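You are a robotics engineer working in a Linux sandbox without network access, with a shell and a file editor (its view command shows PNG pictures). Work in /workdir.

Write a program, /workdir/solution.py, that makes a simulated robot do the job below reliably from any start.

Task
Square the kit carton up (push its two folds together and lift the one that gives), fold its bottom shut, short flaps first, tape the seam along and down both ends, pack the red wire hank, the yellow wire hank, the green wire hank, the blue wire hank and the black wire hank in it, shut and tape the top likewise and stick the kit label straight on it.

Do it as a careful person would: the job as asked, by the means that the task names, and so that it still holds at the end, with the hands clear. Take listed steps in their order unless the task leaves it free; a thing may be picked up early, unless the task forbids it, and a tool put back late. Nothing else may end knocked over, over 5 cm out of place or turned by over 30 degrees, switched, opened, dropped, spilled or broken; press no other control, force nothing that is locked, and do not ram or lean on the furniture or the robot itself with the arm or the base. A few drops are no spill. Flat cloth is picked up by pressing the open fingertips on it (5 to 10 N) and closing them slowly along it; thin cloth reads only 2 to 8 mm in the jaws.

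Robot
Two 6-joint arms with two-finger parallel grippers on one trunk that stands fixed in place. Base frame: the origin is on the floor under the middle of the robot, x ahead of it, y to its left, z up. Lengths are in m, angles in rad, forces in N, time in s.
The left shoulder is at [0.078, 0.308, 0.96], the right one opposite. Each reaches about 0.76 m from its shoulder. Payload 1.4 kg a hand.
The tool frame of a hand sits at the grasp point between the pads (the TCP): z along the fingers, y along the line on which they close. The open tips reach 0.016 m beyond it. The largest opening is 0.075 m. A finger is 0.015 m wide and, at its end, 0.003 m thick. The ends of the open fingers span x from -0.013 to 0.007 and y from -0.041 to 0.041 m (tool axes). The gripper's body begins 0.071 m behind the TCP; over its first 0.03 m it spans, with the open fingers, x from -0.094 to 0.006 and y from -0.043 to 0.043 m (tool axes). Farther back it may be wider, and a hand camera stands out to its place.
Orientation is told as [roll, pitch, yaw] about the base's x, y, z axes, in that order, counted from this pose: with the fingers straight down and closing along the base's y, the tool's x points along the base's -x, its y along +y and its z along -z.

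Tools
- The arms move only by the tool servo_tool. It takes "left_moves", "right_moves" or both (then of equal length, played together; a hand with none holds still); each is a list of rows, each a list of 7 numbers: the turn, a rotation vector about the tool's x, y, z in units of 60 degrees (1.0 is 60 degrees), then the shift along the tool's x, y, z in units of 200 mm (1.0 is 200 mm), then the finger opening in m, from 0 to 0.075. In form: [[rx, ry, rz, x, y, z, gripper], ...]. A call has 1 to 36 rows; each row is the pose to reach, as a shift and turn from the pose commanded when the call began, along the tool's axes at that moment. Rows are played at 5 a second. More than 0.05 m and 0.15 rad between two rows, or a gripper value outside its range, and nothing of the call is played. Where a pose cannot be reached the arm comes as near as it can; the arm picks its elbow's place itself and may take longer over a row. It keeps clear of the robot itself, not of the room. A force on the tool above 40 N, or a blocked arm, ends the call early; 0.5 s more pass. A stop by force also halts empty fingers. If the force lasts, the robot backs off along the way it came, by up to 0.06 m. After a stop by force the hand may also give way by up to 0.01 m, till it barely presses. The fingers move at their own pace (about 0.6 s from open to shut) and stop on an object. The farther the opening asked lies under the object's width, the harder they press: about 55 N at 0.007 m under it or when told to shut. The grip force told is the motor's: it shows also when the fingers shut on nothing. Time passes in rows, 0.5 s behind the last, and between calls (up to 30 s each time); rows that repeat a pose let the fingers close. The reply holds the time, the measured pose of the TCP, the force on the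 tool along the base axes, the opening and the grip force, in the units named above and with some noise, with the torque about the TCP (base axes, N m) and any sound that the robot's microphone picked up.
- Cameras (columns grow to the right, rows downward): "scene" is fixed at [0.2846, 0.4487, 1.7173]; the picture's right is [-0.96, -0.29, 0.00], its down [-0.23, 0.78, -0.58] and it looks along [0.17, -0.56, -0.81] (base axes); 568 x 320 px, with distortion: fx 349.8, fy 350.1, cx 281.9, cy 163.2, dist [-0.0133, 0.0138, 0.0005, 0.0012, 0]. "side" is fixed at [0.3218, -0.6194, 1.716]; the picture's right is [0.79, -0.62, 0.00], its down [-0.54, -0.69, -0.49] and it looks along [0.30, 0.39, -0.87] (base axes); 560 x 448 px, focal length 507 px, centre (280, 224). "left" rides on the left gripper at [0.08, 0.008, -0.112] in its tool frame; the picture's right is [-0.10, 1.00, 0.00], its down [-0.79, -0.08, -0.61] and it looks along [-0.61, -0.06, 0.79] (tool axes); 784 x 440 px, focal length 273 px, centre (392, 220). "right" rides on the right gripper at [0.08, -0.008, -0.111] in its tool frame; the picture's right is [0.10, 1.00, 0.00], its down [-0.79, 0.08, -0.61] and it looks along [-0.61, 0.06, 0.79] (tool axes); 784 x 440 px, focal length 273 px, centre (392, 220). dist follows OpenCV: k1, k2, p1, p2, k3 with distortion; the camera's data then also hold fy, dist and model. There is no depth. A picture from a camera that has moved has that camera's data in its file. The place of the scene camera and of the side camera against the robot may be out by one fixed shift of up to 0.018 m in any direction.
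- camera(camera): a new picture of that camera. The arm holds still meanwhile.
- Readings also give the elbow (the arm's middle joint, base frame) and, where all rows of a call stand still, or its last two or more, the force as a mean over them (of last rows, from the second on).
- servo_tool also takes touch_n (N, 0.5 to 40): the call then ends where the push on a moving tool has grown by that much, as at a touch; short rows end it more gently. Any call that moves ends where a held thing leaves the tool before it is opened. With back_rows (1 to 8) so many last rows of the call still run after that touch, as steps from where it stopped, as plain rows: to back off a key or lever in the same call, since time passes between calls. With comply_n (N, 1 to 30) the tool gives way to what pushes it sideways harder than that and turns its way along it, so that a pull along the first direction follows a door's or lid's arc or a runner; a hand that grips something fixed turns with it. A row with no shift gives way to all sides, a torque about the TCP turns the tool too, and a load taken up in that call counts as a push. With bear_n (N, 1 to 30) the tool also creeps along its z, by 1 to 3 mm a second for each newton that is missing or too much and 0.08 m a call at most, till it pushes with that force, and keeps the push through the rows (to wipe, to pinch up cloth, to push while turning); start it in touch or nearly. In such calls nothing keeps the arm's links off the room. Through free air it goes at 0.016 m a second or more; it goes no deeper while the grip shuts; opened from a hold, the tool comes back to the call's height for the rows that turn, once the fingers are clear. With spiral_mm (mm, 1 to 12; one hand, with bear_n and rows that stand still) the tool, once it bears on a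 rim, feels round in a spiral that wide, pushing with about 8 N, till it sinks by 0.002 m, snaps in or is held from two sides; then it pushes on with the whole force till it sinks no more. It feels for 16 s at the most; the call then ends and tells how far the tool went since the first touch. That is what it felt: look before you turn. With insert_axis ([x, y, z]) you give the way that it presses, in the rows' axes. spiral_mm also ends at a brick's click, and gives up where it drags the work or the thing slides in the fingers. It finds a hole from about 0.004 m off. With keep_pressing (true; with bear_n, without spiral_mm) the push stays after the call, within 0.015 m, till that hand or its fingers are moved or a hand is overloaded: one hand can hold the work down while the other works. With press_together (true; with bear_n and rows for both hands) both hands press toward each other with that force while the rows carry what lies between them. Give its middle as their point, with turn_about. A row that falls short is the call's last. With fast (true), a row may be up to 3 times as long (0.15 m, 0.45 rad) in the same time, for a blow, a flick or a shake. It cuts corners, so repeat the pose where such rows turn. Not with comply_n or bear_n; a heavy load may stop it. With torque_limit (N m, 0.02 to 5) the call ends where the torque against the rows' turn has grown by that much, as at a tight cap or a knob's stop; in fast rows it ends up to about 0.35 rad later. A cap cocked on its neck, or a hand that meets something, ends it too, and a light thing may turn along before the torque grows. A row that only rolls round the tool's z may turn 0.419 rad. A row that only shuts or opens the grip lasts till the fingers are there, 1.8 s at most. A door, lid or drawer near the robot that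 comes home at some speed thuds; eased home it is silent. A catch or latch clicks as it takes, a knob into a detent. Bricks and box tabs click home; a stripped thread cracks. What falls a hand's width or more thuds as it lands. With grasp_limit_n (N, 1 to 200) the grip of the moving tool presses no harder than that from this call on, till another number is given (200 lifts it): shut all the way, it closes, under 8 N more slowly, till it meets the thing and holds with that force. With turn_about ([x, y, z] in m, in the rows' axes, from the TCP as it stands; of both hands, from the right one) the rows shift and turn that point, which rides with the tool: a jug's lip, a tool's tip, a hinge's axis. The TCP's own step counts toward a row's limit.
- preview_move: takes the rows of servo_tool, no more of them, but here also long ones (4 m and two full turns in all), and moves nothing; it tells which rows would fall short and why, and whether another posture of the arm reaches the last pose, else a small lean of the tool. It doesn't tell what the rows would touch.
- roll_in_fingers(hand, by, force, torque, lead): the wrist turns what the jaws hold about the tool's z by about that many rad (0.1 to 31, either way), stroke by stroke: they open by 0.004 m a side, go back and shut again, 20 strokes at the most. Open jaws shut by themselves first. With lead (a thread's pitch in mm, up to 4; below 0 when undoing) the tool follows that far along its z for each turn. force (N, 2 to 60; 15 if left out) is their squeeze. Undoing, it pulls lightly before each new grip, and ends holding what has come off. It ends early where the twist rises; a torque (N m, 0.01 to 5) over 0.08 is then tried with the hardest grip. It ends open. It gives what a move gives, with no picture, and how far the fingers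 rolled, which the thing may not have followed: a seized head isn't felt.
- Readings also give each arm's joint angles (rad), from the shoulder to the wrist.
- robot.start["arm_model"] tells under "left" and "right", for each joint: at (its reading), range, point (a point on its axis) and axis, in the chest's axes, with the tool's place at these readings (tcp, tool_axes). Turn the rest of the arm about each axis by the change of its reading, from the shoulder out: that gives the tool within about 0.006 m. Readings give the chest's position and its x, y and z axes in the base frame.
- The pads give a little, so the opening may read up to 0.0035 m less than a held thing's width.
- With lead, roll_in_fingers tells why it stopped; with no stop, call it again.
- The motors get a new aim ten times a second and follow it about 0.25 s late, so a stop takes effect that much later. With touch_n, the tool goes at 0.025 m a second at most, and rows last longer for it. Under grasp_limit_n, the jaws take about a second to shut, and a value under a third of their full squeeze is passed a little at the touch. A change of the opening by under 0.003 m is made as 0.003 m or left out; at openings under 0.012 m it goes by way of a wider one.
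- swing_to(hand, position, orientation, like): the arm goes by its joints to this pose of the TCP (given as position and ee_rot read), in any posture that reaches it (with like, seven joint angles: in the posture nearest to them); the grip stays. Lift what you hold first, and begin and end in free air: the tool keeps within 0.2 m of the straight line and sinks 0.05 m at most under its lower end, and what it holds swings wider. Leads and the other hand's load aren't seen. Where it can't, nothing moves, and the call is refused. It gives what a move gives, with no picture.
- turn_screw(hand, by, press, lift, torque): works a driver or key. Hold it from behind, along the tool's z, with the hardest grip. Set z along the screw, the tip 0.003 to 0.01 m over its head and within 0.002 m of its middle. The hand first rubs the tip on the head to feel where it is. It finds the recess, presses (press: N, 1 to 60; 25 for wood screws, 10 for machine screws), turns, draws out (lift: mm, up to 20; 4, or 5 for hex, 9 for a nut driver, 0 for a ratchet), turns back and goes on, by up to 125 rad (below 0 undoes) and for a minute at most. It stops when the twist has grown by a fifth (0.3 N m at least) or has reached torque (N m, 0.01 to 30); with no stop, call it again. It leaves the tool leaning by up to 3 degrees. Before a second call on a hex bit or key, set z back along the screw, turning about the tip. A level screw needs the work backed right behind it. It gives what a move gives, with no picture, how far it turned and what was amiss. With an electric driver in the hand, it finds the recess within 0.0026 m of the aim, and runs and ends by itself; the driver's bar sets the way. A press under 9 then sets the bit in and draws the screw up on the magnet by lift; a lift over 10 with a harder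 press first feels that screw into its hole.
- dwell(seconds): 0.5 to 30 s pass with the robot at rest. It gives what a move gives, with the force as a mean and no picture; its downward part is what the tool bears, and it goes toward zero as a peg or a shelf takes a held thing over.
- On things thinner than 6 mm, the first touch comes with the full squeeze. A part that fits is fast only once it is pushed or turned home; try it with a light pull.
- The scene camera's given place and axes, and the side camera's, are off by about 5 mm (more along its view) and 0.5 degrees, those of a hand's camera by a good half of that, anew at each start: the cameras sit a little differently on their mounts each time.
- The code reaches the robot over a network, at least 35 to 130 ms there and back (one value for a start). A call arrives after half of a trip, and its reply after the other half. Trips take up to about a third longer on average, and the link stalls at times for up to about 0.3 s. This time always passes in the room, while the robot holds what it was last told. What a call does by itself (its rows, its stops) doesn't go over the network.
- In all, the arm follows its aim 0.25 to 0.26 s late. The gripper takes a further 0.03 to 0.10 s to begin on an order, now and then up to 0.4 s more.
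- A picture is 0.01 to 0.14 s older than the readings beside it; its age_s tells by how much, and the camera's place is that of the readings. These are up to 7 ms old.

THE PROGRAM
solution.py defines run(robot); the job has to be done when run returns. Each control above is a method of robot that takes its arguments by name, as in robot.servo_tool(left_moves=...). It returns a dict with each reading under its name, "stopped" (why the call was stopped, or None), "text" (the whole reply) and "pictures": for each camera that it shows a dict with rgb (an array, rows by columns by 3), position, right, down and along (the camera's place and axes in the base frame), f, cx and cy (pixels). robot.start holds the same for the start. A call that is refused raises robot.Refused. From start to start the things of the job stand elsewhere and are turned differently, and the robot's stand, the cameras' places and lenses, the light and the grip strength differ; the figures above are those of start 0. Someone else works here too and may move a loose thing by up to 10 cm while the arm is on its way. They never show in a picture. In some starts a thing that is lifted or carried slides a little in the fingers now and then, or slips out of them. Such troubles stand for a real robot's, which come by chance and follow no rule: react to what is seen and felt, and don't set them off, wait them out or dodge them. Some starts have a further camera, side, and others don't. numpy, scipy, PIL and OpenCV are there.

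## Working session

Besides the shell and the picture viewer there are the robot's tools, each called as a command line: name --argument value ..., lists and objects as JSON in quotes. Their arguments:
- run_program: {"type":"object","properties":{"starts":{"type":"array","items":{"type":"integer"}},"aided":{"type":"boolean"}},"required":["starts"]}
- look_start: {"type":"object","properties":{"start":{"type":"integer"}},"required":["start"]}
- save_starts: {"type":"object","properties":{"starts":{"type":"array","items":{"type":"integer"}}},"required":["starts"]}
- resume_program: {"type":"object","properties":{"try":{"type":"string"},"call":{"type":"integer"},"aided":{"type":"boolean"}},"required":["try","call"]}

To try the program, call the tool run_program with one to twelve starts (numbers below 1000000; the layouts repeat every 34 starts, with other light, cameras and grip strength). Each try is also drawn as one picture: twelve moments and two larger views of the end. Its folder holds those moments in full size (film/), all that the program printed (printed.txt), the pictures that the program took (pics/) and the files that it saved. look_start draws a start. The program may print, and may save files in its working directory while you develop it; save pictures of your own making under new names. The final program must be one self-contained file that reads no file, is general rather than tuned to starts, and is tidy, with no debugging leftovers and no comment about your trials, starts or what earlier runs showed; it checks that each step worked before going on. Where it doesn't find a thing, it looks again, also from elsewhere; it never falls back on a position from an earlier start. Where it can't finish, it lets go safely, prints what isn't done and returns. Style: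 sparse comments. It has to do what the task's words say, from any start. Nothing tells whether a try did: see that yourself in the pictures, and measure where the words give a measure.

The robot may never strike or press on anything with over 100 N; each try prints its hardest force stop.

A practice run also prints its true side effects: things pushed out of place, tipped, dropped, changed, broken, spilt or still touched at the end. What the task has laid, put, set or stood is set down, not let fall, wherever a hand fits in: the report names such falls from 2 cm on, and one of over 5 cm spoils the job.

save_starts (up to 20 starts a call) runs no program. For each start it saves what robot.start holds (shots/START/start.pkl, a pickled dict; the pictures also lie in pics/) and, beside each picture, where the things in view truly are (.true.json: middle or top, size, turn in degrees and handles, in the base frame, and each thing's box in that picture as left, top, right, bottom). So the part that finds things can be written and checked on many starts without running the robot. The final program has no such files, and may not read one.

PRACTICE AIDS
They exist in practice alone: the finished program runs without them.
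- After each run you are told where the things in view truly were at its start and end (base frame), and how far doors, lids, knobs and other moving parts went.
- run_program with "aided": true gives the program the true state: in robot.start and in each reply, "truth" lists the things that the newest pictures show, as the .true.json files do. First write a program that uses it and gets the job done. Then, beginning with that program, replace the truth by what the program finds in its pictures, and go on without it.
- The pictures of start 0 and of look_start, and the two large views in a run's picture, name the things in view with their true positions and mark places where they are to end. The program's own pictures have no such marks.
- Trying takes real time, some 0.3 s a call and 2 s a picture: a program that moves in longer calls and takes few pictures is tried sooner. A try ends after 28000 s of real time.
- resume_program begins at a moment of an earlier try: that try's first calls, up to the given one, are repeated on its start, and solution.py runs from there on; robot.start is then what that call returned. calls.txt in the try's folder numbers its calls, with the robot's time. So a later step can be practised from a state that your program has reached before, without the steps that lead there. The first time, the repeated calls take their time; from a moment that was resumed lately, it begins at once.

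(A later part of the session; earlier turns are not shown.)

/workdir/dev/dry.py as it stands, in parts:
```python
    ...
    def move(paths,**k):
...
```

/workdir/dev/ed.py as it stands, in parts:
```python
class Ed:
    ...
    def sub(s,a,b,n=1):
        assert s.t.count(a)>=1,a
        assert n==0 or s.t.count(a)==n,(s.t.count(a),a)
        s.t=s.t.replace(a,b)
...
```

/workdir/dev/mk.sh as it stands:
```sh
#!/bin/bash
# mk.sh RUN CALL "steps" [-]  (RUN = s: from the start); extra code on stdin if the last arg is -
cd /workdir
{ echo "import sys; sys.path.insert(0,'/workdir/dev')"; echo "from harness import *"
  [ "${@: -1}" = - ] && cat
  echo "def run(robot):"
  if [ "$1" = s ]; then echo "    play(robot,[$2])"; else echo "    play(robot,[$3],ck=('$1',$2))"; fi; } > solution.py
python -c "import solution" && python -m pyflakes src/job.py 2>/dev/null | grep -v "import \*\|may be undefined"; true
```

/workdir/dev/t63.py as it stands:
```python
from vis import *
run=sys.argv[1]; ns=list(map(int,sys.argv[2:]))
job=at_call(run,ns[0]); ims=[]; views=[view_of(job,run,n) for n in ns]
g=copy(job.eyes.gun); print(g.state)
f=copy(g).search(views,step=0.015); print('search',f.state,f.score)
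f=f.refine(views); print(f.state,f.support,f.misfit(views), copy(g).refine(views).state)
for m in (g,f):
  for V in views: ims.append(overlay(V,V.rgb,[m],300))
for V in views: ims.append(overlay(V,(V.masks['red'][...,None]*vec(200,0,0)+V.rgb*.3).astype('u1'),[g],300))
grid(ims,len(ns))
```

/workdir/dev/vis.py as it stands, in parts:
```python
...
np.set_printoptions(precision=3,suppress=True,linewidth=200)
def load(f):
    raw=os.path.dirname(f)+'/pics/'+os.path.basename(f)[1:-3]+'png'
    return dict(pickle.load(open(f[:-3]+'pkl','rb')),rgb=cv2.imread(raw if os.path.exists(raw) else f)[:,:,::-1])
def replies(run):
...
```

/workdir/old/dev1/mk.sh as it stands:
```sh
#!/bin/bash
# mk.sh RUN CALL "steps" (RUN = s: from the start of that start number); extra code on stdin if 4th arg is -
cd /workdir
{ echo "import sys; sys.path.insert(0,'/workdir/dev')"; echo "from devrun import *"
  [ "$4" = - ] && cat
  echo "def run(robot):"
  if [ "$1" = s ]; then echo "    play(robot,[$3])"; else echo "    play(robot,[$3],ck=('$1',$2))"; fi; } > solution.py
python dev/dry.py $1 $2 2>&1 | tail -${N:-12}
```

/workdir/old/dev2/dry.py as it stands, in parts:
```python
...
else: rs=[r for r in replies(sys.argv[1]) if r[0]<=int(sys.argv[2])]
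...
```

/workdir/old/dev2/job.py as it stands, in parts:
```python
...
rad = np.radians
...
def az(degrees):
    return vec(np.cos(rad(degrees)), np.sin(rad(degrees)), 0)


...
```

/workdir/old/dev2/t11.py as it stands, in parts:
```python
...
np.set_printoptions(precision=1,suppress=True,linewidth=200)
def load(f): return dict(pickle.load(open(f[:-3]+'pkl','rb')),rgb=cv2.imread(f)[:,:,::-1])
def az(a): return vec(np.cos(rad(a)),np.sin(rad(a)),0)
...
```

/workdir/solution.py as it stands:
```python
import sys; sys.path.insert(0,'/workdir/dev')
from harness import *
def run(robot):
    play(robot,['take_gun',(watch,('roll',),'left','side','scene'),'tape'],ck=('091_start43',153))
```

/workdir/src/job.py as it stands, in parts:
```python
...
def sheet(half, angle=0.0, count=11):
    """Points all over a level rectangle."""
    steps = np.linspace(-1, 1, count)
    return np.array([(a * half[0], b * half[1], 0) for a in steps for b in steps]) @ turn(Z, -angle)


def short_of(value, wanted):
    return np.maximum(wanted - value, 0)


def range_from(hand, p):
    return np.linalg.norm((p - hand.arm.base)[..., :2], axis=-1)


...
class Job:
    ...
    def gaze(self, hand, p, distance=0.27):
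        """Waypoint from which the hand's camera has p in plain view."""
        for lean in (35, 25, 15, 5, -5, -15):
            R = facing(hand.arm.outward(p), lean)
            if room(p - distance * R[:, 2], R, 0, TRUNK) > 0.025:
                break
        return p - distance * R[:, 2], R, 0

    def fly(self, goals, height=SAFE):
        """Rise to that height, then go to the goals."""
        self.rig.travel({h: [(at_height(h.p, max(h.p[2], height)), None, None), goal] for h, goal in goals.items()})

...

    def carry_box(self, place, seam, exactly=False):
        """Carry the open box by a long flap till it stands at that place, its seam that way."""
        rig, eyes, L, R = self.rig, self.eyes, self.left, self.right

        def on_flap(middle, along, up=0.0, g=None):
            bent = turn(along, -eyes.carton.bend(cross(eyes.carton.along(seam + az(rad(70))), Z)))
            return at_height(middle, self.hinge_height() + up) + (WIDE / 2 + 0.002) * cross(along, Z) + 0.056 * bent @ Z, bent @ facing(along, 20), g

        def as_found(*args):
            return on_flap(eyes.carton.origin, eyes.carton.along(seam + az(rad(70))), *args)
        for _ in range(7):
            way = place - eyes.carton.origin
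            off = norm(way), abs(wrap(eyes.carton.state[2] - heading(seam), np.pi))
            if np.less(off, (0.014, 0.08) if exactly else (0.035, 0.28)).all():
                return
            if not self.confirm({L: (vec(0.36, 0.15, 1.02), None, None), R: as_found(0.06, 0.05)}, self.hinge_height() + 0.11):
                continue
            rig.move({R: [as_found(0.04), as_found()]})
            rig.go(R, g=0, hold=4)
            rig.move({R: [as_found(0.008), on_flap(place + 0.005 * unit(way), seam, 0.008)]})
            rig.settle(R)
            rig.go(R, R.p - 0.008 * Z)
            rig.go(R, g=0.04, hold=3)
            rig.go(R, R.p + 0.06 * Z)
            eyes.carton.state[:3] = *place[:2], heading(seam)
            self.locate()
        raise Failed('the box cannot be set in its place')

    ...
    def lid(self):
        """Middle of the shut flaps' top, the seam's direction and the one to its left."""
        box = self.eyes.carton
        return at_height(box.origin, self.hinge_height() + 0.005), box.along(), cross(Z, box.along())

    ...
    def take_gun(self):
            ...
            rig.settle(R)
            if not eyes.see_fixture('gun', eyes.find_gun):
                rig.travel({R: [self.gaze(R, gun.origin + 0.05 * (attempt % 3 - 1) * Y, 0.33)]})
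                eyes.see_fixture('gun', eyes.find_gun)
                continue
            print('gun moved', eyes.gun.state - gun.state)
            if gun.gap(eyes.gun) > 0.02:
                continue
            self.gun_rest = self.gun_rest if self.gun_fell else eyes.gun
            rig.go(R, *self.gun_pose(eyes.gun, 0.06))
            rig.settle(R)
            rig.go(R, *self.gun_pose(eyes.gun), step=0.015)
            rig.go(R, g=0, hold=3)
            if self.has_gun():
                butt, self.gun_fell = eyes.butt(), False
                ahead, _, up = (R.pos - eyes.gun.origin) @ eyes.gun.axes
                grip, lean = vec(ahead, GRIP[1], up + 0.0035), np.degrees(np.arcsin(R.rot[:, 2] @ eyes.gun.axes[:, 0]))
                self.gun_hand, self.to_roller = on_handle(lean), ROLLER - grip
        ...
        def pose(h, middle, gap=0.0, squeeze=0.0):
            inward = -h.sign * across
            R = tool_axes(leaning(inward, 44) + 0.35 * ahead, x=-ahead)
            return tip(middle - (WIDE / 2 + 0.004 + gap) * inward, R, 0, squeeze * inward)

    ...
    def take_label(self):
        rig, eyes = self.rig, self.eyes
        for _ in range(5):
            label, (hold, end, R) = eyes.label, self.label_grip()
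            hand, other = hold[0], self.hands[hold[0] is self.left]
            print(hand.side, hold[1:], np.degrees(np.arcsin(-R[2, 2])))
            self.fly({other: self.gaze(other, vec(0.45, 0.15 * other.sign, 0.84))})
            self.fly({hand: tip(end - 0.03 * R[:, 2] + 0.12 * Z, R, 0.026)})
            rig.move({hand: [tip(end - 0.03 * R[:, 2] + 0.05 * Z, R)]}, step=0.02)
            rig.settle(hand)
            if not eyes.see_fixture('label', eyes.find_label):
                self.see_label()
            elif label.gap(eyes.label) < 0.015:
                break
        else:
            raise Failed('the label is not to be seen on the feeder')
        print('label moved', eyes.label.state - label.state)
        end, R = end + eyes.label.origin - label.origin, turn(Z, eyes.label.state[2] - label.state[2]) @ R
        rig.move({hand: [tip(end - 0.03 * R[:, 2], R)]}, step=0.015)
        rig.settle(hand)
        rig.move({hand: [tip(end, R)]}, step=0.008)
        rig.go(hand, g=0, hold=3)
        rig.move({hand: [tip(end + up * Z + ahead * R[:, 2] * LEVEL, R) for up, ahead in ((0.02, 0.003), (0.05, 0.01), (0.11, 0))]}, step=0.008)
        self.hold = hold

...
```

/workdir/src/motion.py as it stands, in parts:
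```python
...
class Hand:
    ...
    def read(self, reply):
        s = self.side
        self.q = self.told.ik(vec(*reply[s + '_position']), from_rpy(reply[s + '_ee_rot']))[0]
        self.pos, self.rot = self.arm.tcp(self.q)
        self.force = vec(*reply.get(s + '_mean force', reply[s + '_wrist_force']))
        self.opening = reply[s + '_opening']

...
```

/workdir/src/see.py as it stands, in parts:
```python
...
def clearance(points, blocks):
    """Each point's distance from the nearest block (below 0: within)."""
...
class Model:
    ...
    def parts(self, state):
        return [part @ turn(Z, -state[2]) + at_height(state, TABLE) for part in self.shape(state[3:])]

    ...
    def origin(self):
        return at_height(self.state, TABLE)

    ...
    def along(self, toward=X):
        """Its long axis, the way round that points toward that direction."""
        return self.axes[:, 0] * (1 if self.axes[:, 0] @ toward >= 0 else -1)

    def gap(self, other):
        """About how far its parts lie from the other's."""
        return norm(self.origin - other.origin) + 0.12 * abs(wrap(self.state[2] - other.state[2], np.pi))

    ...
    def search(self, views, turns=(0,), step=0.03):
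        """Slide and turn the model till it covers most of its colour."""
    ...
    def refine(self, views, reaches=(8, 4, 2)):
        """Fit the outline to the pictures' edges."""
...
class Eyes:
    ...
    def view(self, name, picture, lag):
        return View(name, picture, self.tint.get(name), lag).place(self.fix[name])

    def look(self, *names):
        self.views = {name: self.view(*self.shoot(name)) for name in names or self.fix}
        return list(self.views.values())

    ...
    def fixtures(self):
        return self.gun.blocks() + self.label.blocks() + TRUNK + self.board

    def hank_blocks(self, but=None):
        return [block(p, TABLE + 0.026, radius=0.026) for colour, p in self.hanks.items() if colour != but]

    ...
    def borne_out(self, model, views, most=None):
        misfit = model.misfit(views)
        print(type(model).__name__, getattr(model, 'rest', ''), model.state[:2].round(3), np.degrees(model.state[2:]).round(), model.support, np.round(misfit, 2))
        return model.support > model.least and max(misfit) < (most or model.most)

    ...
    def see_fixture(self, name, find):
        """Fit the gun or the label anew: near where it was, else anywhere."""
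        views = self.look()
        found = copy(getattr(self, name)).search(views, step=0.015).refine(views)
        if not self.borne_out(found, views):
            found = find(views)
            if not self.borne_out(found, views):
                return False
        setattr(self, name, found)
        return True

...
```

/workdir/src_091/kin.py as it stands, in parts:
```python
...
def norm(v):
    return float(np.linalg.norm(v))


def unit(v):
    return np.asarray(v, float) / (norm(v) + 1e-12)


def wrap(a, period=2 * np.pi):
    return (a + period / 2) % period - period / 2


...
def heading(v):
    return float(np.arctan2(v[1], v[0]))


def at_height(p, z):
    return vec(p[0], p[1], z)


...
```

View /workdir/out/a.png

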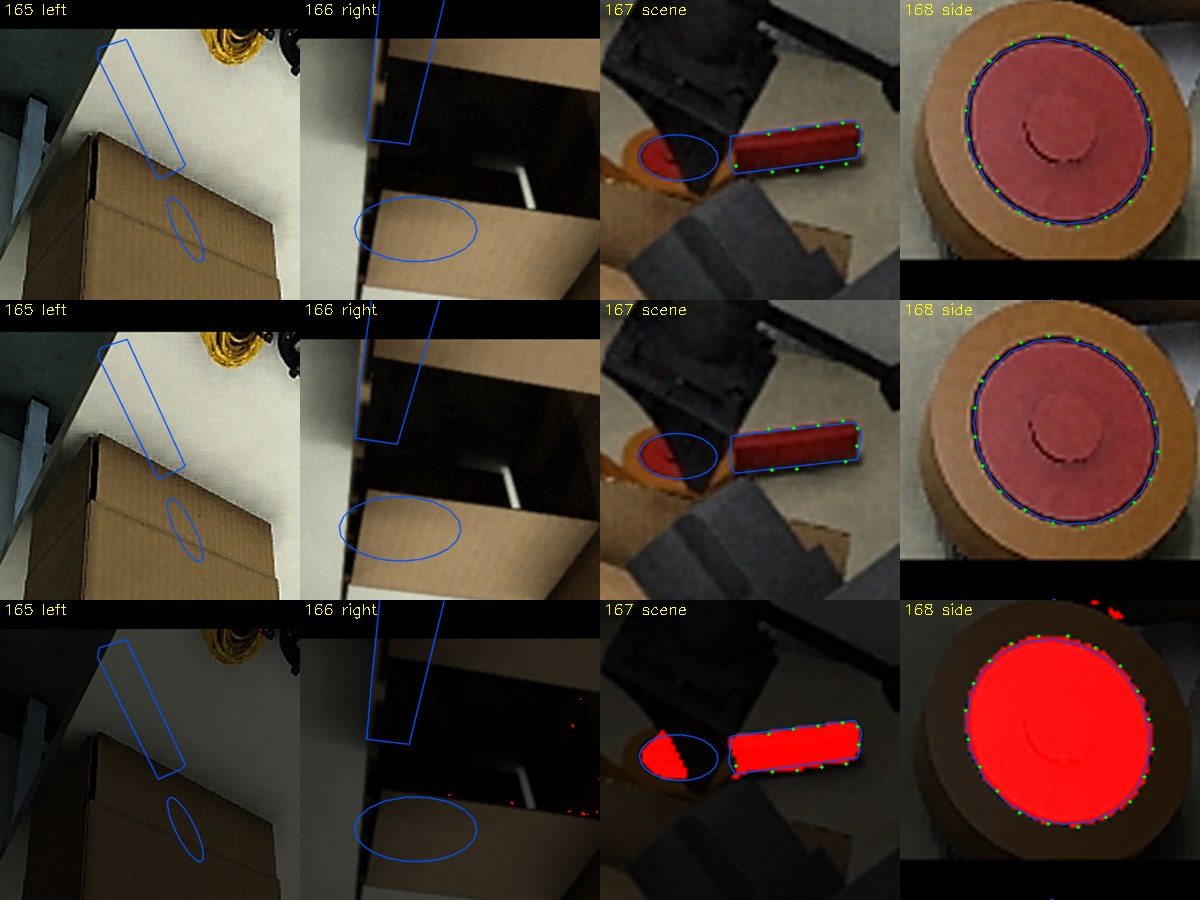

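```bash
cd /workdir/dev; python - <<'E'
s=open('vis.py').read()
s=s.replace("def load(f):\n    raw=os.path.dirname(f)+'/pics/'+os.path.basename(f)[1:-3]+'png'\n    return dict(pickle.load(open(f[:-3]+'pkl','rb')),rgb=cv2.imread(raw if os.path.exists(raw) else f)[:,:,::-1])",
"def load(f): return dict(pickle.load(open(f[:-3]+'pkl','rb')),rgb=cv2.imread(f)[:,:,::-1])")
open('vis.py','w').write(s)
E
python t63.py 091_start56 165 166 167 168
```

```text
[ 0.573 -0.497  0.571]
search [ 0.575 -0.497  0.503] 0.004336369872789127
[ 0.575 -0.497  0.333] 44 (np.float64(0.19129125017116252), np.float64(0.1294603361840165)) [ 0.575 -0.497  0.34 ]
```

```bash
cd /workdir/dev; python - <<'E'
from ed import Ed
with Ed('see.py') as e:
    e.sub('''        views = self.look()
        found = copy(getattr(self, name)).search(views, step=0.015).refine(views)
        if not self.borne_out(found, views):
            found = find(views)
''','''        every, found = self.look(), copy(getattr(self, name))
        sight = np.vstack(found.parts(found.state)).mean(0)
        views = [view for view in every if clearance(np.linspace(view.at, sight, 60), self.carton.blocks()).min() > 0] or every
        if not self.borne_out(found.search(views, step=0.015).refine(views), views):
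            found = find(every)
''')
with Ed('job.py') as e:
    e.sub('''    def carry_box(self, place, seam, exactly=False):''','''    def way_round(self, start, end):
        """Poses (x, y, heading) from start to end in which the box keeps clear of all else."""
        blocks, options = self.eyes.fixtures() + self.eyes.hank_blocks(), []
        for shift, share in product(sheet((0.08, 0.08), count=5), (0.5, 0, 1)):
            via = start + (end - start) * (0.5, 0.5, share) + shift
            way = np.vstack([np.linspace(start, via, 6), np.linspace(via, end, 6)[1:]])
            free = clearance(np.array([at_height(pose, TABLE) + sheet((0.1, 0.07), pose[2], 9) for pose in way]), blocks).min(1)
            lacks = (short_of(free.min(), min(0.03, free[0], free[-1])) + short_of(via[0], min(self.eyes.front + 0.1, start[0], end[0]))
                     + short_of(0.52, range_from(self.right, via)) * (norm(shift) > 0))
            options.append((10 * lacks + norm(shift) + 0.02 * abs(share - 0.5), way[1:]))
        return min(options, key=lambda o: o[0])[1]

    def carry_box(self, place, seam, exactly=False):''')
    e.sub('''            rig.move({R: [as_found(0.008), on_flap(place + 0.005 * unit(way), seam, 0.008)]})
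''','''            start = np.r_[eyes.carton.origin[:2], heading(seam) + wrap(heading(eyes.carton.along(seam + az(rad(70)))) - heading(seam))]
            poses = self.way_round(start, np.r_[(place + 0.005 * unit(way))[:2], heading(seam)])
            rig.move({R: [as_found(0.008)] + [on_flap(pose, az(pose[2]), 0.008) for pose in poses]})
''')
    e.sub("self.fly({other: self.gaze(other, vec(0.45, 0.15 * other.sign, 0.84))})","self.fly({other: self.gaze(other, self.lid()[0] + 0.28 * other.sign * Y)})")
    e.sub('''            self.gun_rest = self.gun_rest if self.gun_fell else eyes.gun
''','''            if not self.gun_rest or not self.gun_fell and self.gun_rest.gap(eyes.gun) > 0.035:
                self.gun_rest = eyes.gun
''')
E
sed -n '/def see_fixture/,/return True/p' ../src/see.py; cat dd.sh; sed -n 1,80p dry.py
```

```text
    def see_fixture(self, name, find):
        """Fit the gun or the label anew: near where it was, else anywhere."""
        every, found = self.look(), copy(getattr(self, name))
        sight = np.vstack(found.parts(found.state)).mean(0)
        views = [view for view in every if clearance(np.linspace(view.at, sight, 60), self.carton.blocks()).min() > 0] or every
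        if not self.borne_out(found.search(views, step=0.015).refine(views), views):
            found = find(every)
            if not self.borne_out(found, views):
                return False
        setattr(self, name, found)
        return True
cd /workdir/dev; (python dry.py $(seq 0 16) > ../out/d1.txt 2>&1 & python dry.py $(seq 17 33) > ../out/d2.txt 2>&1; wait); cat ../out/d1.txt ../out/d2.txt | cut -c1-300 | grep -v "^[0-9]* *$" | tail -40
"""Ideal robot and eyes: reach of all steps in each layout."""
from world import *
import io,contextlib
ALL=['plan','clear_hanks','square_up','stand_up','fold_short','fold_long','seal','tip_over','set_upright','pack','fold_short','fold_long','seal','stick_label','finish']
def dry(s,steps=ALL):
    J=world(s); rig,E=J.rig,J.eyes; log=[]
    for h in rig.hands: h.p,h.R=J.home(h)[:2]; h.pos,h.rot=h.p,h.R
    def play(plans,**k):
        for h in plans:
            h.q=h.goal; h.pos,h.rot=h.p,h.R; g0=h.g; h.g=plans[h][-1][1]; w=where()
            if g0!=h.g: h.opening=h.g or (.05 if any(n in w for n in('hank','put_in')) else .0217 if 'gun' in w else 0)
            if h.side=='left' and 'squeeze' in w:
                c,u=E.carton.origin,E.carton.axes[:,0]; h.pos=h.pos-u*max(0,(tip_of(h)-c)@u+.172)
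        return True
    old=rig.move
    def move(paths,**k):
        w=where(1)
        for h,path in paths.items():
            p,R=h.p,h.R
            for b in path if k.get('step')!=.045 else path[-1:]:
                p,R=p if b[0] is None else b[0],R if b[1] is None else b[1]; Re=h.arm.eased(p,R)
                g=h.g if b[2] is None else b[2]; fx=E.label.blocks()[:1]+E.fixtures()[-1:]+([] if 'gun' in w or h.weight else E.gun.blocks())
                log.append((w,h.side,h.arm.ik(p,Re)[1],np.degrees(norm(log_rot(R.T@Re))),p,room(p,Re,g,TRUNK),1 if 'label' in w else room(p,Re,g,fx)))
        return old(paths,**k)
    rig.play,rig.move,rig.settle,rig.call=play,move,lambda *a,**k:None,lambda *a,**k:{}
    def see_carton(g,*a,**k): E.carton=copy(g); return True
    J.tape_shows=lambda:J.fly({J.right:(lambda c,s,w:(c-.17*s-.04*w+.1*Z,facing(s,10),OPEN))(*J.lid()),J.left:J.gaze(J.left,J.lid()[0]+.06*J.lid()[2])}) or True; oldr=J.roll; J.roll=lambda *a,**k:(oldr(*a,**k),'rip')[1]
    E.see_carton=see_carton; E.see_hank=lambda *a:True; E.see_fixture=lambda *a:True; E.butt=lambda:np.zeros(2); E.look=lambda *a:[]
    E.borne_out=lambda *a:True; E.views={s_:types.SimpleNamespace(wire_end=lambda *a:[]) for s_ in SIDES}; Label.search=Label.refine=lambda s,*a,**k:s
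    def draw(hand,c,height,old=J.draw_in): old(hand,c,height); E.hanks[c]=E.hanks[c]-.08*hand.arm.outward(E.hanks[c])
    J.shows_in_box=lambda c:True; J.draw_in=draw; err=''
    with contextlib.redirect_stdout(io.StringIO()):
        for st in steps:
            try: getattr(J,st)()
            except Failed as e: err=f'{st} {e} '+traceback.format_exc().split('job.py", line ')[-1].split('\n')[0]; break
    return J,log,err
if __name__=='__main__':
    for s in map(int,sys.argv[1:]) if sys.argv[1:] else range(34):
        J,log,err=dry(s); bad={}
        near_={}
        for w,h,m,e,p,b,f in log:
            if b<.012: near_['B'+w+h[0]]=min(near_.get('B'+w+h[0],99),round(b*1000))
            if f<.005: near_['F'+w+h[0]]=min(near_.get('F'+w+h[0],99),round(f*1000))
            if m<0 or e>16: k=w+h[0]; bad[k]=min(bad.get(k,(1,0)),(round(m*100),-round(e)))
        print(s,err,' '.join(f'{k}{v[0]}/{-v[1]}' for k,v in bad.items()),*[f'{k}={v}' for k,v in near_.items()])
```

```bash
cd /workdir/dev; bash dd.sh | cut -c1-200 | tail -36; python t63.py 091_start56 166 167 168
```

```text
0  fold_pair:502l1/0 fold_pair:502r1/0 Btape_near_half:697r=8 Btape_near_half:699r=7
1   Fsqueeze_open:347r=3 Fsqueeze_open:355r=3 Fsqueeze_open:365r=3 Fsqueeze_open:368r=3 Btape_near_half:699r=8 Btape_near_half:697r=8
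2   Btape_near_half:699r=8 Btape_near_half:697r=8
3  fold_pair:502r1/0 Btape_near_half:699r=8 Btape_near_half:697r=8
4   Btape_near_half:699r=8 Btape_near_half:697r=8
5   Fsqueeze_open:347r=3 Fsqueeze_open:355r=3 Fsqueeze_open:365r=3 Fsqueeze_open:368r=3 Btape_near_half:699r=8 Btape_near_half:697r=8
6   Btape_near_half:699r=8 Btape_near_half:697r=8
7   Btape_near_half:699r=8 Btape_near_half:697r=8
8   Btape_near_half:699r=8 Btape_near_half:697r=8
9   Fsqueeze_open:347r=3 Fsqueeze_open:355r=3 Fsqueeze_open:365r=3 Fsqueeze_open:368r=3 Btape_near_half:699r=8 Btape_near_half:697r=8
10  fold_pair:502l1/0 Fsqueeze_open:347r=3 Fsqueeze_open:355r=3 Fsqueeze_open:365r=3 Fsqueeze_open:368r=3 Btape_near_half:699r=7 Bfold_pair:511l=4 Btape_near_half:697r=7
11   Btape_near_half:699r=8 Btape_near_half:697r=8
12   Fsqueeze_open:347r=3 Fsqueeze_open:355r=3 Fsqueeze_open:365r=3 Fsqueeze_open:368r=3 Btape_near_half:699r=8 Btape_near_half:697r=8
13   Btape_near_half:699r=8 Btape_near_half:697r=8
14   Btape_near_half:699r=8 Btape_near_half:697r=8
15   Ftake_hank:235l=1 Ftake_hank:237l=1 Fsqueeze_open:347r=3 Fsqueeze_open:355r=3 Fsqueeze_open:365r=3 Fsqueeze_open:368r=3 Btape_near_half:699r=8 Btape_near_half:697r=8
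16   Btape_near_half:699r=8 Btape_near_half:697r=8
17  put_in:827l1/0 put_in:830l1/0 fold_pair:502r1/25 fold_pair:507r1/0 Btape_near_half:699r=8 Btape_near_half:697r=8
18   Btape_near_half:699r=7 Btape_near_half:697r=7
19   Btape_near_half:699r=8 Btape_near_half:697r=8
20   Fsqueeze_open:347r=3 Fsqueeze_open:355r=3 Fsqueeze_open:365r=3 Fsqueeze_open:368r=3 Btape_near_half:699r=8 Btape_near_half:697r=8
21   Btape_near_half:699r=7 Btape_near_half:697r=7
22  put_in:827l1/0 put_in:830l1/0 fold_pair:502r1/0 Fsqueeze_open:347r=5 Fsqueeze_open:355r=5 Fsqueeze_open:365r=5 Fsqueeze_open:368r=5 Btape_near_half:699r=8 Btape_near_half:697r=8
23   Btape_near_half:699r=8 Btape_near_half:697r=8
24   Btape_near_half:699r=8 Btape_near_half:697r=8
25   Fsqueeze_open:347r=3 Fsqueeze_open:355r=3 Fsqueeze_open:365r=3 Fsqueeze_open:368r=3 Btape_near_half:699r=8 Btape_near_half:697r=8
26   Fbreak_creases:390l=0 Fbreak_creases:395l=-5 Btape_near_half:699r=7 Btape_near_half:697r=7
27   Btape_near_half:697r=10 Btape_near_half:699r=10
28   Btape_near_half:699r=8 Btape_near_half:697r=8
29   Fsqueeze_open:347r=3 Fsqueeze_open:355r=3 Fsqueeze_open:365r=3 Fsqueeze_open:368r=3 Btape_near_half:699r=8 Btape_near_half:697r=8
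30   Fsqueeze_open:347r=3 Fsqueeze_open:355r=3 Fsqueeze_open:365r=3 Fsqueeze_open:368r=3 Btape_near_half:699r=8 Btape_near_half:697r=8
31   Fsqueeze_open:347r=3 Fsqueeze_open:355r=3 Fsqueeze_open:365r=3 Fsqueeze_open:368r=3 Btape_near_half:697r=10 Btape_near_half:699r=11
32  fold_pair:502l1/0 Btape_near_half:699r=7 Btape_near_half:697r=7
33   Fsqueeze_open:347r=3 Fsqueeze_open:355r=3 Fsqueeze_open:365r=3 Fsqueeze_open:368r=3 Btape_near_half:699r=8 Btape_near_half:697r=8
[ 0.573 -0.497  0.571]
search [ 0.573 -0.497  0.554] 0.005238772557119877
[ 0.575 -0.498  0.542] 44 (np.float64(0.0066906845084920225), np.float64(0.15322217214961695)) [ 0.575 -0.498  0.545]
```

```bash
cd /workdir; dev/mk.sh s "*ALL"; cp -r src src_093
```

```text
(no output)
```

run_program --starts '[44,55,56,43,66,0,17,59,36,37,38,39]' --aided true

```text
start 44: the program ran to its end; ended at 449 s after 349 calls; force stops 0; side effects: none; picture: runs/093_start44/film.png
truly, at the start (base frame, m): kit carton middle [0.334, -0.246, 0.742], turned -5.0 degrees; wire hank middle [0.324, -0.028, 0.753], turned 53.0 degrees; kit carton inside top [0.331, -0.286, 0.813], turned -5.0 degrees; wire hank middle [0.289, 0.094, 0.753], turned 92.0 degrees; wire hank middle [0.431, 0.225, 0.753], turned 66.0 degrees; wire hank middle [0.425, -0.06, 0.753], turned -174.0 degrees; wire hank middle [0.523, 0.05, 0.753], turned -174.0 degrees; kit label middle [0.508, -0.068, 0.815], turned -99.0 degrees; kit carton left wall middle [0.304, -0.244, 0.748], turned to 2.0 degrees (shut 90.0, open 0.0); kit carton left bottom flap middle [0.298, -0.321, 0.748], turned to 0.0 degrees (shut 90.0, open 0.0); kit carton left top flap middle [0.31, -0.167, 0.748], turned to 0.0 degrees (shut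 90.0, open 0.0); kit carton front bottom flap middle [0.327, -0.328, 0.742], turned to 0.0 degrees (shut 90.0, open 0.0); kit carton front top flap middle [0.341, -0.165, 0.742], turned to 0.0 degrees (shut 90.0, open 0.0); tote middle [0.418, 0.597, 0.782], turned -90.0 degrees; kit carton back wall middle [0.473, -0.258, 0.751], turned to 178.0 degrees (shut 90.0, open 0.0); kit carton back bottom flap middle [0.467, -0.339, 0.751], turned to 0.0 degrees (shut 90.0, open 0.0)
truly, at the end (base frame, m): kit carton middle [0.506, -0.132, 0.856], turned 168.0 degrees; wire hank middle [0.366, 0.033, 0.753], turned 63.0 degrees; kit carton inside top [0.491, -0.202, 0.896], turned 168.0 degrees; wire hank middle [0.289, 0.094, 0.753], turned 92.0 degrees; wire hank middle [0.431, 0.225, 0.753], turned 66.0 degrees; wire hank middle [0.441, 0.109, 0.753], turned 174.0 degrees; wire hank middle [0.523, 0.05, 0.753], turned -174.0 degrees; kit label middle [0.508, -0.068, 0.815], turned -99.0 degrees; kit carton back bottom flap middle [0.475, -0.243, 0.923], turned to 53.3 degrees (shut 90.0, open 0.0); kit carton front bottom flap middle [0.501, -0.157, 0.927], turned to 46.3 degrees (shut 90.0, open 0.0); kit carton right bottom flap middle [0.423, -0.188, 0.897], turned to 92.1 degrees (shut 90.0, open 0.0); kit carton left bottom flap middle [0.553, -0.214, 0.897], turned to 91.6 degrees (shut 90.0, open 0.0); kit carton back wall middle [0.469, -0.27, 0.856], turned to 92.8 degrees (shut 90.0, open 0.0); kit carton right wall middle [0.388, -0.179, 0.856], turned to 87.2 degrees (shut 90.0, open 0.0); kit carton left wall middle [0.587, -0.223, 0.856], turned to 87.2 degrees (shut 90.0, open 0.0); kit carton right top flap middle [0.388, -0.179, 0.779], turned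 to 0.0 degrees (shut 90.0, open 0.0)
truly, parts that move: kit carton left wall turns from 90 (shut) to 0 (open) degrees: 2 at the start, 2 to 97.6 on the way, 87.2 at the end; kit carton left bottom flap turns from 90 (shut) to 0 (open) degrees: 0 at the start, 0 to 155.4 on the way, 91.6 at the end; kit carton left top flap turns from 90 (shut) to 0 (open) degrees: 0 at the start, 0 to 0.5 on the way, 0.2 at the end; kit carton front bottom flap turns from 90 (shut) to 0 (open) degrees: 0 at the start, -1.8 to 90.4 on the way, 46.3 at the end; kit carton front top flap turns from 90 (shut) to 0 (open) degrees: 0 at the start, 0 to 2.4 on the way, 0.8 at the end; kit carton back wall turns from 90 (shut) to 0 (open) degrees: 178 at the start, 45 to 178 on the way, 92.8 at the end; kit carton back bottom flap turns from 90 (shut) to 0 (open) degrees: 0 at the start, -21.8 to 90.4 on the way, 53.3 at the end; kit carton back top flap turns from 90 (shut) to 0 (open) degrees: 0 at the start, -1.9 to 3.6 on the way, 0.7 at the end
FAILED Failed('the box cannot be set in its place')

start 55: the program ran to its end; ended at 606 s after 386 calls; force stops 0; side effects: kit carton back bottom is still touched; picture: runs/093_start55/film.png
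truly, at the start (base frame, m): kit carton middle [0.354, -0.106, 0.742], turned -87.0 degrees; wire hank middle [0.318, 0.046, 0.753], turned 94.0 degrees; kit carton inside top [0.314, -0.107, 0.813], turned -87.0 degrees; wire hank middle [0.358, 0.347, 0.753], turned -122.0 degrees; wire hank middle [0.463, 0.288, 0.753], turned 72.0 degrees; wire hank middle [0.494, 0.128, 0.753], turned -35.0 degrees; wire hank middle [0.372, 0.215, 0.753], turned 45.0 degrees; kit label middle [0.588, 0.215, 0.815], turned -107.0 degrees; kit carton left bottom flap middle [0.275, -0.079, 0.748], turned to 0.0 degrees (shut 90.0, open 0.0); kit carton front bottom flap middle [0.273, -0.109, 0.742], turned to 0.0 degrees (shut 90.0, open 0.0); kit carton left wall middle [0.353, -0.075, 0.748], turned to 2.0 degrees (shut 90.0, open 0.0); kit carton left top flap middle [0.43, -0.072, 0.748], turned to 0.0 degrees (shut 90.0, open 0.0); kit carton front top flap middle [0.435, -0.102, 0.742], turned to 0.0 degrees (shut 90.0, open 0.0); kit carton back bottom flap middle [0.279, -0.249, 0.751], turned to 0.0 degrees (shut 90.0, open 0.0); kit carton back wall middle [0.36, -0.245, 0.751], turned to 178.0 degrees (shut 90.0, open 0.0); kit carton back top flap middle [0.441, -0.242, 0.751], turned to 0.0 degrees (shut 90.0, open 0.0)
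truly, at the end (base frame, m): kit carton middle [0.407, 0.01, 0.856], turned -165.0 degrees; wire hank middle [0.318, 0.046, 0.753], turned 94.0 degrees; kit carton inside top [0.426, -0.06, 0.896], turned -165.0 degrees; wire hank middle [0.358, 0.347, 0.753], turned -122.0 degrees; wire hank middle [0.463, 0.288, 0.753], turned 72.0 degrees; wire hank middle [0.494, 0.128, 0.753], turned -35.0 degrees; wire hank middle [0.372, 0.215, 0.753], turned 45.0 degrees; kit label middle [0.588, 0.215, 0.815], turned -107.0 degrees; kit carton right bottom flap middle [0.364, -0.075, 0.897], turned to 92.6 degrees (shut 90.0, open 0.0); kit carton right wall middle [0.33, -0.085, 0.856], turned to 91.7 degrees (shut 90.0, open 0.0); kit carton front bottom flap middle [0.417, -0.025, 0.902], turned to 90.3 degrees (shut 90.0, open 0.0); kit carton back bottom flap middle [0.439, -0.094, 0.902], turned to 90.3 degrees (shut 90.0, open 0.0); kit carton back wall middle [0.448, -0.128, 0.856], turned to 88.3 degrees (shut 90.0, open 0.0); kit carton right top flap middle [0.33, -0.085, 0.779], turned to 0.0 degrees (shut 90.0, open 0.0); kit carton left bottom flap middle [0.492, -0.043, 0.896], turned to 94.0 degrees (shut 90.0, open 0.0); kit carton front top flap middle [0.408, 0.009, 0.775], turned to 0.9 degrees (shut 90.0, open 0.0)
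truly, parts that move: kit carton left bottom flap turns from 90 (shut) to 0 (open) degrees: 0 at the start, 0 to 158.5 on the way, 94 at the end; kit carton front bottom flap turns from 90 (shut) to 0 (open) degrees: 0 at the start, 0 to 90.5 on the way, 90.3 at the end; kit carton left wall turns from 90 (shut) to 0 (open) degrees: 2 at the start, 2 to 99.8 on the way, 91.7 at the end; kit carton left top flap turns from 90 (shut) to 0 (open) degrees: 0 at the start, 0 to 0 on the way, 0 at the end; kit carton front top flap turns from 90 (shut) to 0 (open) degrees: 0 at the start, 0 to 1.9 on the way, 0.9 at the end; kit carton back bottom flap turns from 90 (shut) to 0 (open) degrees: 0 at the start, -22 to 90.6 on the way, 90.3 at the end; kit carton back wall turns from 90 (shut) to 0 (open) degrees: 178 at the start, 45 to 178 on the way, 88.3 at the end; kit carton back top flap turns from 90 (shut) to 0 (open) degrees: 0 at the start, -1.2 to 2.6 on the way, 1.2 at the end
FAILED Failed('the tape does not lie as it should')

start 56: the program ran to its end; ended at 902 s after 599 calls; force stops 0; side effects: none; picture: runs/093_start56/film.png
truly, at the start (base frame, m): kit carton middle [0.55, -0.163, 0.742], turned -120.0 degrees; wire hank middle [0.506, 0.321, 0.753], turned -136.0 degrees; kit carton inside top [0.516, -0.143, 0.813], turned -120.0 degrees; wire hank middle [0.717, -0.042, 0.753], turned -18.0 degrees; wire hank middle [0.426, 0.216, 0.753], turned -47.0 degrees; wire hank middle [0.563, 0.128, 0.753], turned 73.0 degrees; wire hank middle [0.456, 0.11, 0.753], turned -6.0 degrees; kit label middle [0.716, 0.1, 0.815], turned -62.0 degrees; kit carton back bottom flap middle [0.409, -0.243, 0.751], turned to 0.0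 degrees (shut 90.0, open 0.0); kit carton right bottom flap middle [0.397, -0.271, 0.744], turned to -0.0 degrees (shut 90.0, open 0.0); kit carton front bottom flap middle [0.48, -0.122, 0.742], turned to 0.0 degrees (shut 90.0, open 0.0); kit carton left bottom flap middle [0.498, -0.098, 0.748], turned to 0.0 degrees (shut 90.0, open 0.0); kit carton back wall middle [0.479, -0.284, 0.751], turned to 178.0 degrees (shut 90.0, open 0.0); kit carton right wall middle [0.464, -0.31, 0.744], turned to 2.0 degrees (shut 90.0, open 0.0); kit carton left wall middle [0.565, -0.137, 0.748], turned to 2.0 degrees (shut 90.0, open 0.0); tote middle [0.568, 0.697, 0.782], turned -90.0 degrees
truly, at the end (base frame, m): kit carton middle [0.432, -0.061, 0.787], turned 19.0 degrees; kit label middle [0.464, -0.163, 0.835], turned -71.0 degrees; kit carton left top flap middle [0.393, -0.15, 0.829], turned to 89.8 degrees (shut 90.0, open 0.0); kit carton left wall middle [0.359, -0.162, 0.787], turned to 89.8 degrees (shut 90.0, open 0.0); kit carton back top flap middle [0.467, -0.163, 0.833], turned to 90.2 degrees (shut 90.0, open 0.0); kit carton back wall middle [0.479, -0.196, 0.787], turned to 90.2 degrees (shut 90.0, open 0.0); kit carton front top flap middle [0.443, -0.094, 0.833], turned to 90.0 degrees (shut 90.0, open 0.0); kit carton right top flap middle [0.518, -0.107, 0.827], turned to 94.0 degrees (shut 90.0, open 0.0); red tape gun middle [0.554, -0.526, 0.769], turned 31.0 degrees
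truly, parts that move: kit carton back bottom flap turns from 90 (shut) to 0 (open) degrees: 0 at the start, -22.4 to 90.6 on the way, 90 at the end; kit carton right bottom flap turns from 90 (shut) to 0 (open) degrees: -0 at the start, -0 to 153 on the way, 89.9 at the end; kit carton front bottom flap turns from 90 (shut) to 0 (open) degrees: 0 at the start, -1.5 to 90.6 on the way, 90 at the end; kit carton left bottom flap turns from 90 (shut) to 0 (open) degrees: 0 at the start, 0 to 158 on the way, 89.7 at the end; kit carton back wall turns from 90 (shut) to 0 (open) degrees: 178 at the start, 45 to 178 on the way, 90.2 at the end; kit carton right wall turns from 90 (shut) to 0 (open) degrees: 2 at the start, 2 to 135 on the way, 89.8 at the end; kit carton left wall turns from 90 (shut) to 0 (open) degrees: 2 at the start, 2 to 99.2 on the way, 89.8 at the end; kit carton back top flap turns from 90 (shut) to 0 (open) degrees: 0 at the start, -2.6 to 90.6 on the way, 90.2 at the end

start 43: the program ran to its end; ended at 722 s after 492 calls; force stops 0; side effects: none; picture: runs/093_start43/film.png
truly, at the start (base frame, m): kit carton middle [0.485, -0.114, 0.742], turned -86.0 degrees; wire hank middle [0.388, 0.039, 0.753], turned 70.0 degrees; kit carton inside top [0.446, -0.117, 0.813], turned -86.0 degrees; wire hank middle [0.381, 0.135, 0.753], turned -161.0 degrees; wire hank middle [0.443, 0.31, 0.753], turned -176.0 degrees; wire hank middle [0.486, 0.184, 0.753], turned -25.0 degrees; wire hank middle [0.549, 0.293, 0.753], turned 98.0 degrees; kit label middle [0.596, 0.096, 0.815], turned -114.0 degrees; kit carton left bottom flap middle [0.406, -0.089, 0.748], turned to 0.0 degrees (shut 90.0, open 0.0); kit carton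 front bottom flap middle [0.404, -0.119, 0.742], turned to 0.0 degrees (shut 90.0, open 0.0); kit carton left wall middle [0.483, -0.084, 0.748], turned to 2.0 degrees (shut 90.0, open 0.0); kit carton back bottom flap middle [0.413, -0.259, 0.751], turned to 0.0 degrees (shut 90.0, open 0.0); kit carton right bottom flap middle [0.419, -0.289, 0.744], turned to -0.0 degrees (shut 90.0, open 0.0); kit carton back wall middle [0.494, -0.254, 0.751], turned to 178.0 degrees (shut 90.0, open 0.0); kit carton left top flap middle [0.561, -0.079, 0.748], turned to 0.0 degrees (shut 90.0, open 0.0); tote middle [0.518, 0.697, 0.782], turned -90.0 degrees
truly, at the end (base frame, m): kit carton middle [0.439, -0.05, 0.787], turned 12.0 degrees; kit label middle [0.457, -0.153, 0.835], turned -78.0 degrees; kit carton left top flap middle [0.387, -0.136, 0.829], turned to 90.6 degrees (shut 90.0, open 0.0); kit carton left wall middle [0.352, -0.142, 0.787], turned to 92.2 degrees (shut 90.0, open 0.0); kit carton back top flap middle [0.456, -0.157, 0.833], turned to 90.0 degrees (shut 90.0, open 0.0); kit carton back wall middle [0.464, -0.192, 0.787], turned to 87.8 degrees (shut 90.0, open 0.0); kit carton front top flap middle [0.447, -0.085, 0.835], turned to 87.1 degrees (shut 90.0, open 0.0); kit carton right top flap middle [0.516, -0.106, 0.827], turned to 93.1 degrees (shut 90.0, open 0.0); red tape gun middle [0.493, -0.441, 0.769], turned 14.0 degrees; kit carton right wall middle [0.551, -0.1, 0.787], turned to 92.2 degrees (shut 90.0, open 0.0)
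truly, parts that move: kit carton left bottom flap turns from 90 (shut) to 0 (open) degrees: 0 at the start, 0 to 158.4 on the way, 89.7 at the end; kit carton front bottom flap turns from 90 (shut) to 0 (open) degrees: 0 at the start, -3.1 to 90.7 on the way, 90.1 at the end; kit carton left wall turns from 90 (shut) to 0 (open) degrees: 2 at the start, 2 to 100 on the way, 92.2 at the end; kit carton back bottom flap turns from 90 (shut) to 0 (open) degrees: 0 at the start, -23.2 to 90.6 on the way, 90 at the end; kit carton right bottom flap turns from 90 (shut) to 0 (open) degrees: -0 at the start, -0 to 151.4 on the way, 89.8 at the end; kit carton back wall turns from 90 (shut) to 0 (open) degrees: 178 at the start, 45 to 178 on the way, 87.8 at the end; kit carton left top flap turns from 90 (shut) to 0 (open) degrees: 0 at the start, 0 to 152.9 on the way, 90.6 at the end; kit carton front top flap turns from 90 (shut) to 0 (open) degrees: 0 at the start, -1.3 to 90.5 on the way, 87.1 at the end

start 66: the program ran to its end; ended at 591 s after 506 calls; force stops 1, the hardest at 45 N; side effects: none; picture: runs/093_start66/film.png
truly, at the start (base frame, m): kit carton middle [0.408, -0.311, 0.742], turned -88.0 degrees; wire hank middle [0.41, -0.151, 0.753], turned -46.0 degrees; kit carton inside top [0.369, -0.312, 0.813], turned -88.0 degrees; wire hank middle [0.303, 0.204, 0.753], turned 100.0 degrees; wire hank middle [0.423, -0.019, 0.753], turned -132.0 degrees; wire hank middle [0.438, 0.121, 0.753], turned 69.0 degrees; wire hank middle [0.306, -0.08, 0.753], turned 99.0 degrees; kit label middle [0.581, -0.04, 0.815], turned -118.0 degrees; kit carton left bottom flap middle [0.33, -0.284, 0.748], turned to 0.0 degrees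 (shut 90.0, open 0.0); kit carton front bottom flap middle [0.327, -0.314, 0.742], turned to 0.0 degrees (shut 90.0, open 0.0); kit carton left wall middle [0.407, -0.281, 0.748], turned to 2.0 degrees (shut 90.0, open 0.0); kit carton left top flap middle [0.485, -0.278, 0.748], turned to 0.0 degrees (shut 90.0, open 0.0); kit carton back bottom flap middle [0.332, -0.454, 0.751], turned to 0.0 degrees (shut 90.0, open 0.0); kit carton front top flap middle [0.49, -0.308, 0.742], turned to 0.0 degrees (shut 90.0, open 0.0); kit carton back wall middle [0.414, -0.451, 0.751], turned to 178.0 degrees (shut 90.0, open 0.0); kit carton right bottom flap middle [0.338, -0.484, 0.744], turned to -0.0 degrees (shut 90.0, open 0.0)
truly, at the end (base frame, m): kit carton middle [0.525, -0.155, 0.856], turned 165.0 degrees; wire hank middle [0.487, 0.05, 0.753], turned -29.0 degrees; wire hank middle [0.303, 0.204, 0.753], turned 100.0 degrees; wire hank middle [0.35, 0.069, 0.753], turned -84.0 degrees; wire hank middle [0.438, 0.121, 0.753], turned 69.0 degrees; wire hank middle [0.29, 0.121, 0.753], turned 105.0 degrees; kit label middle [0.581, -0.039, 0.815], turned -119.0 degrees; kit carton back bottom flap middle [0.489, -0.265, 0.923], turned to 53.2 degrees (shut 90.0, open 0.0); kit carton right bottom flap middle [0.439, -0.208, 0.898], turned to 90.4 degrees (shut 90.0, open 0.0); kit carton right wall middle [0.405, -0.197, 0.856], turned to 87.3 degrees (shut 90.0, open 0.0); kit carton front bottom flap middle [0.517, -0.183, 0.924], turned to 52.8 degrees (shut 90.0, open 0.0); kit carton back wall middle [0.481, -0.292, 0.856], turned to 92.7 degrees (shut 90.0, open 0.0); kit carton left bottom flap middle [0.567, -0.24, 0.897], turned to 92.6 degrees (shut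 90.0, open 0.0); kit carton right top flap middle [0.405, -0.197, 0.779], turned to 0.1 degrees (shut 90.0, open 0.0); kit carton back top flap middle [0.482, -0.291, 0.775], turned to 1.9 degrees (shut 90.0, open 0.0); kit carton front top flap middle [0.525, -0.156, 0.775], turned to 0.9 degrees (shut 90.0, open 0.0)
truly, parts that move: kit carton left bottom flap turns from 90 (shut) to 0 (open) degrees: 0 at the start, 0 to 156.9 on the way, 92.6 at the end; kit carton front bottom flap turns from 90 (shut) to 0 (open) degrees: 0 at the start, 0 to 90.4 on the way, 52.8 at the end; kit carton left wall turns from 90 (shut) to 0 (open) degrees: 2 at the start, 2 to 102.5 on the way, 87.3 at the end; kit carton left top flap turns from 90 (shut) to 0 (open) degrees: 0 at the start, -1.2 to 1.2 on the way, 1.2 at the end; kit carton back bottom flap turns from 90 (shut) to 0 (open) degrees: 0 at the start, -23.2 to 90.4 on the way, 53.2 at the end; kit carton front top flap turns from 90 (shut) to 0 (open) degrees: 0 at the start, -1.1 to 5.1 on the way, 0.9 at the end; kit carton back wall turns from 90 (shut) to 0 (open) degrees: 178 at the start, 45 to 178 on the way, 92.7 at the end; kit carton right bottom flap turns from 90 (shut) to 0 (open) degrees: -0 at the start, -0.7 to 152.7 on the way, 90.4 at the end
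FAILED Failed('the long flaps cannot be shut')

start 0: the program ran to its end; ended at 538 s after 388 calls; force stops 0; side effects: kit carton back bottom is still touched; kit carton front bottom is still touched; picture: runs/093_start0/film.png
truly, at the start (base frame, m): kit carton middle [0.487, -0.304, 0.742], turned -66.0 degrees; wire hank middle [0.512, 0.037, 0.753], turned -13.0 degrees; kit carton inside top [0.451, -0.32, 0.813], turned -66.0 degrees; wire hank middle [0.521, 0.194, 0.753], turned -65.0 degrees; wire hank middle [0.437, 0.031, 0.753], turned -93.0 degrees; wire hank middle [0.429, -0.08, 0.753], turned 142.0 degrees; wire hank middle [0.656, 0.089, 0.753], turned 46.0 degrees; kit label middle [0.631, -0.057, 0.815], turned -72.0 degrees; kit carton left bottom flap middle [0.404, -0.309, 0.748], turned to 0.0 degrees (shut 90.0, open 0.0); kit carton front bottom flap middle [0.413, -0.338, 0.742], turned to 0.0 degrees (shut 90.0, open 0.0); kit carton left wall middle [0.474, -0.277, 0.748], turned to 2.0 degrees (shut 90.0, open 0.0); kit carton left top flap middle [0.545, -0.245, 0.748], turned to 0.0 degrees (shut 90.0, open 0.0); kit carton front top flap middle [0.561, -0.271, 0.742], turned to 0.0 degrees (shut 90.0, open 0.0); kit carton back bottom flap middle [0.47, -0.465, 0.751], turned to 0.0 degrees (shut 90.0, open 0.0); kit carton back wall middle [0.544, -0.432, 0.751], turned to 178.0 degrees (shut 90.0, open 0.0); tote middle [0.568, 0.547, 0.782], turned -90.0 degrees
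truly, at the end (base frame, m): kit carton middle [0.465, -0.109, 0.856], turned 173.0 degrees; wire hank middle [0.411, 0.167, 0.753], turned -62.0 degrees; kit carton inside top [0.456, -0.18, 0.896], turned 173.0 degrees; wire hank middle [0.521, 0.194, 0.753], turned -65.0 degrees; wire hank middle [0.38, 0.06, 0.753], turned -6.0 degrees; wire hank middle [0.532, 0.05, 0.753], turned -154.0 degrees; wire hank middle [0.465, 0.095, 0.753], turned 11.0 degrees; kit label middle [0.631, -0.057, 0.815], turned -72.0 degrees; kit carton right bottom flap middle [0.39, -0.172, 0.895], turned to 95.1 degrees (shut 90.0, open 0.0); kit carton right wall middle [0.354, -0.168, 0.856], turned to 89.1 degrees (shut 90.0, open 0.0); kit carton back bottom flap middle [0.45, -0.216, 0.902], turned to 90.6 degrees (shut 90.0, open 0.0); kit carton front bottom flap middle [0.461, -0.144, 0.905], turned to 85.7 degrees (shut 90.0, open 0.0); kit carton back wall middle [0.446, -0.251, 0.856], turned to 90.9 degrees (shut 90.0, open 0.0); kit carton left bottom flap middle [0.521, -0.188, 0.896], turned to 93.7 degrees (shut 90.0, open 0.0); kit carton right top flap middle [0.354, -0.168, 0.779], turned to -0.0 degrees (shut 90.0, open 0.0); kit carton back top flap middle [0.446, -0.251, 0.775], turned to 1.4 degrees (shut 90.0, open 0.0)
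truly, parts that move: kit carton left bottom flap turns from 90 (shut) to 0 (open) degrees: 0 at the start, 0 to 158.2 on the way, 93.7 at the end; kit carton front bottom flap turns from 90 (shut) to 0 (open) degrees: 0 at the start, -1.8 to 90.4 on the way, 85.7 at the end; kit carton left wall turns from 90 (shut) to 0 (open) degrees: 2 at the start, 2 to 97.7 on the way, 87.2 at the end; kit carton left top flap turns from 90 (shut) to 0 (open) degrees: 0 at the start, 0 to 0 on the way, 0 at the end; kit carton front top flap turns from 90 (shut) to 0 (open) degrees: 0 at the start, 0 to 4 on the way, 1.5 at the end; kit carton back bottom flap turns from 90 (shut) to 0 (open) degrees: 0 at the start, -20.8 to 90.6 on the way, 90.6 at the end; kit carton back wall turns from 90 (shut) to 0 (open) degrees: 178 at the start, 45 to 178 on the way, 90.9 at the end; kit carton back top flap turns from 90 (shut) to 0 (open) degrees: 0 at the start, -3.4 to 1.4 on the way, 1.4 at the end
FAILED Failed('the tape does not lie as it should')

start 17: the program ran to its end; ended at 780 s after 543 calls; force stops 0; side effects: none; picture: runs/093_start17/film.png
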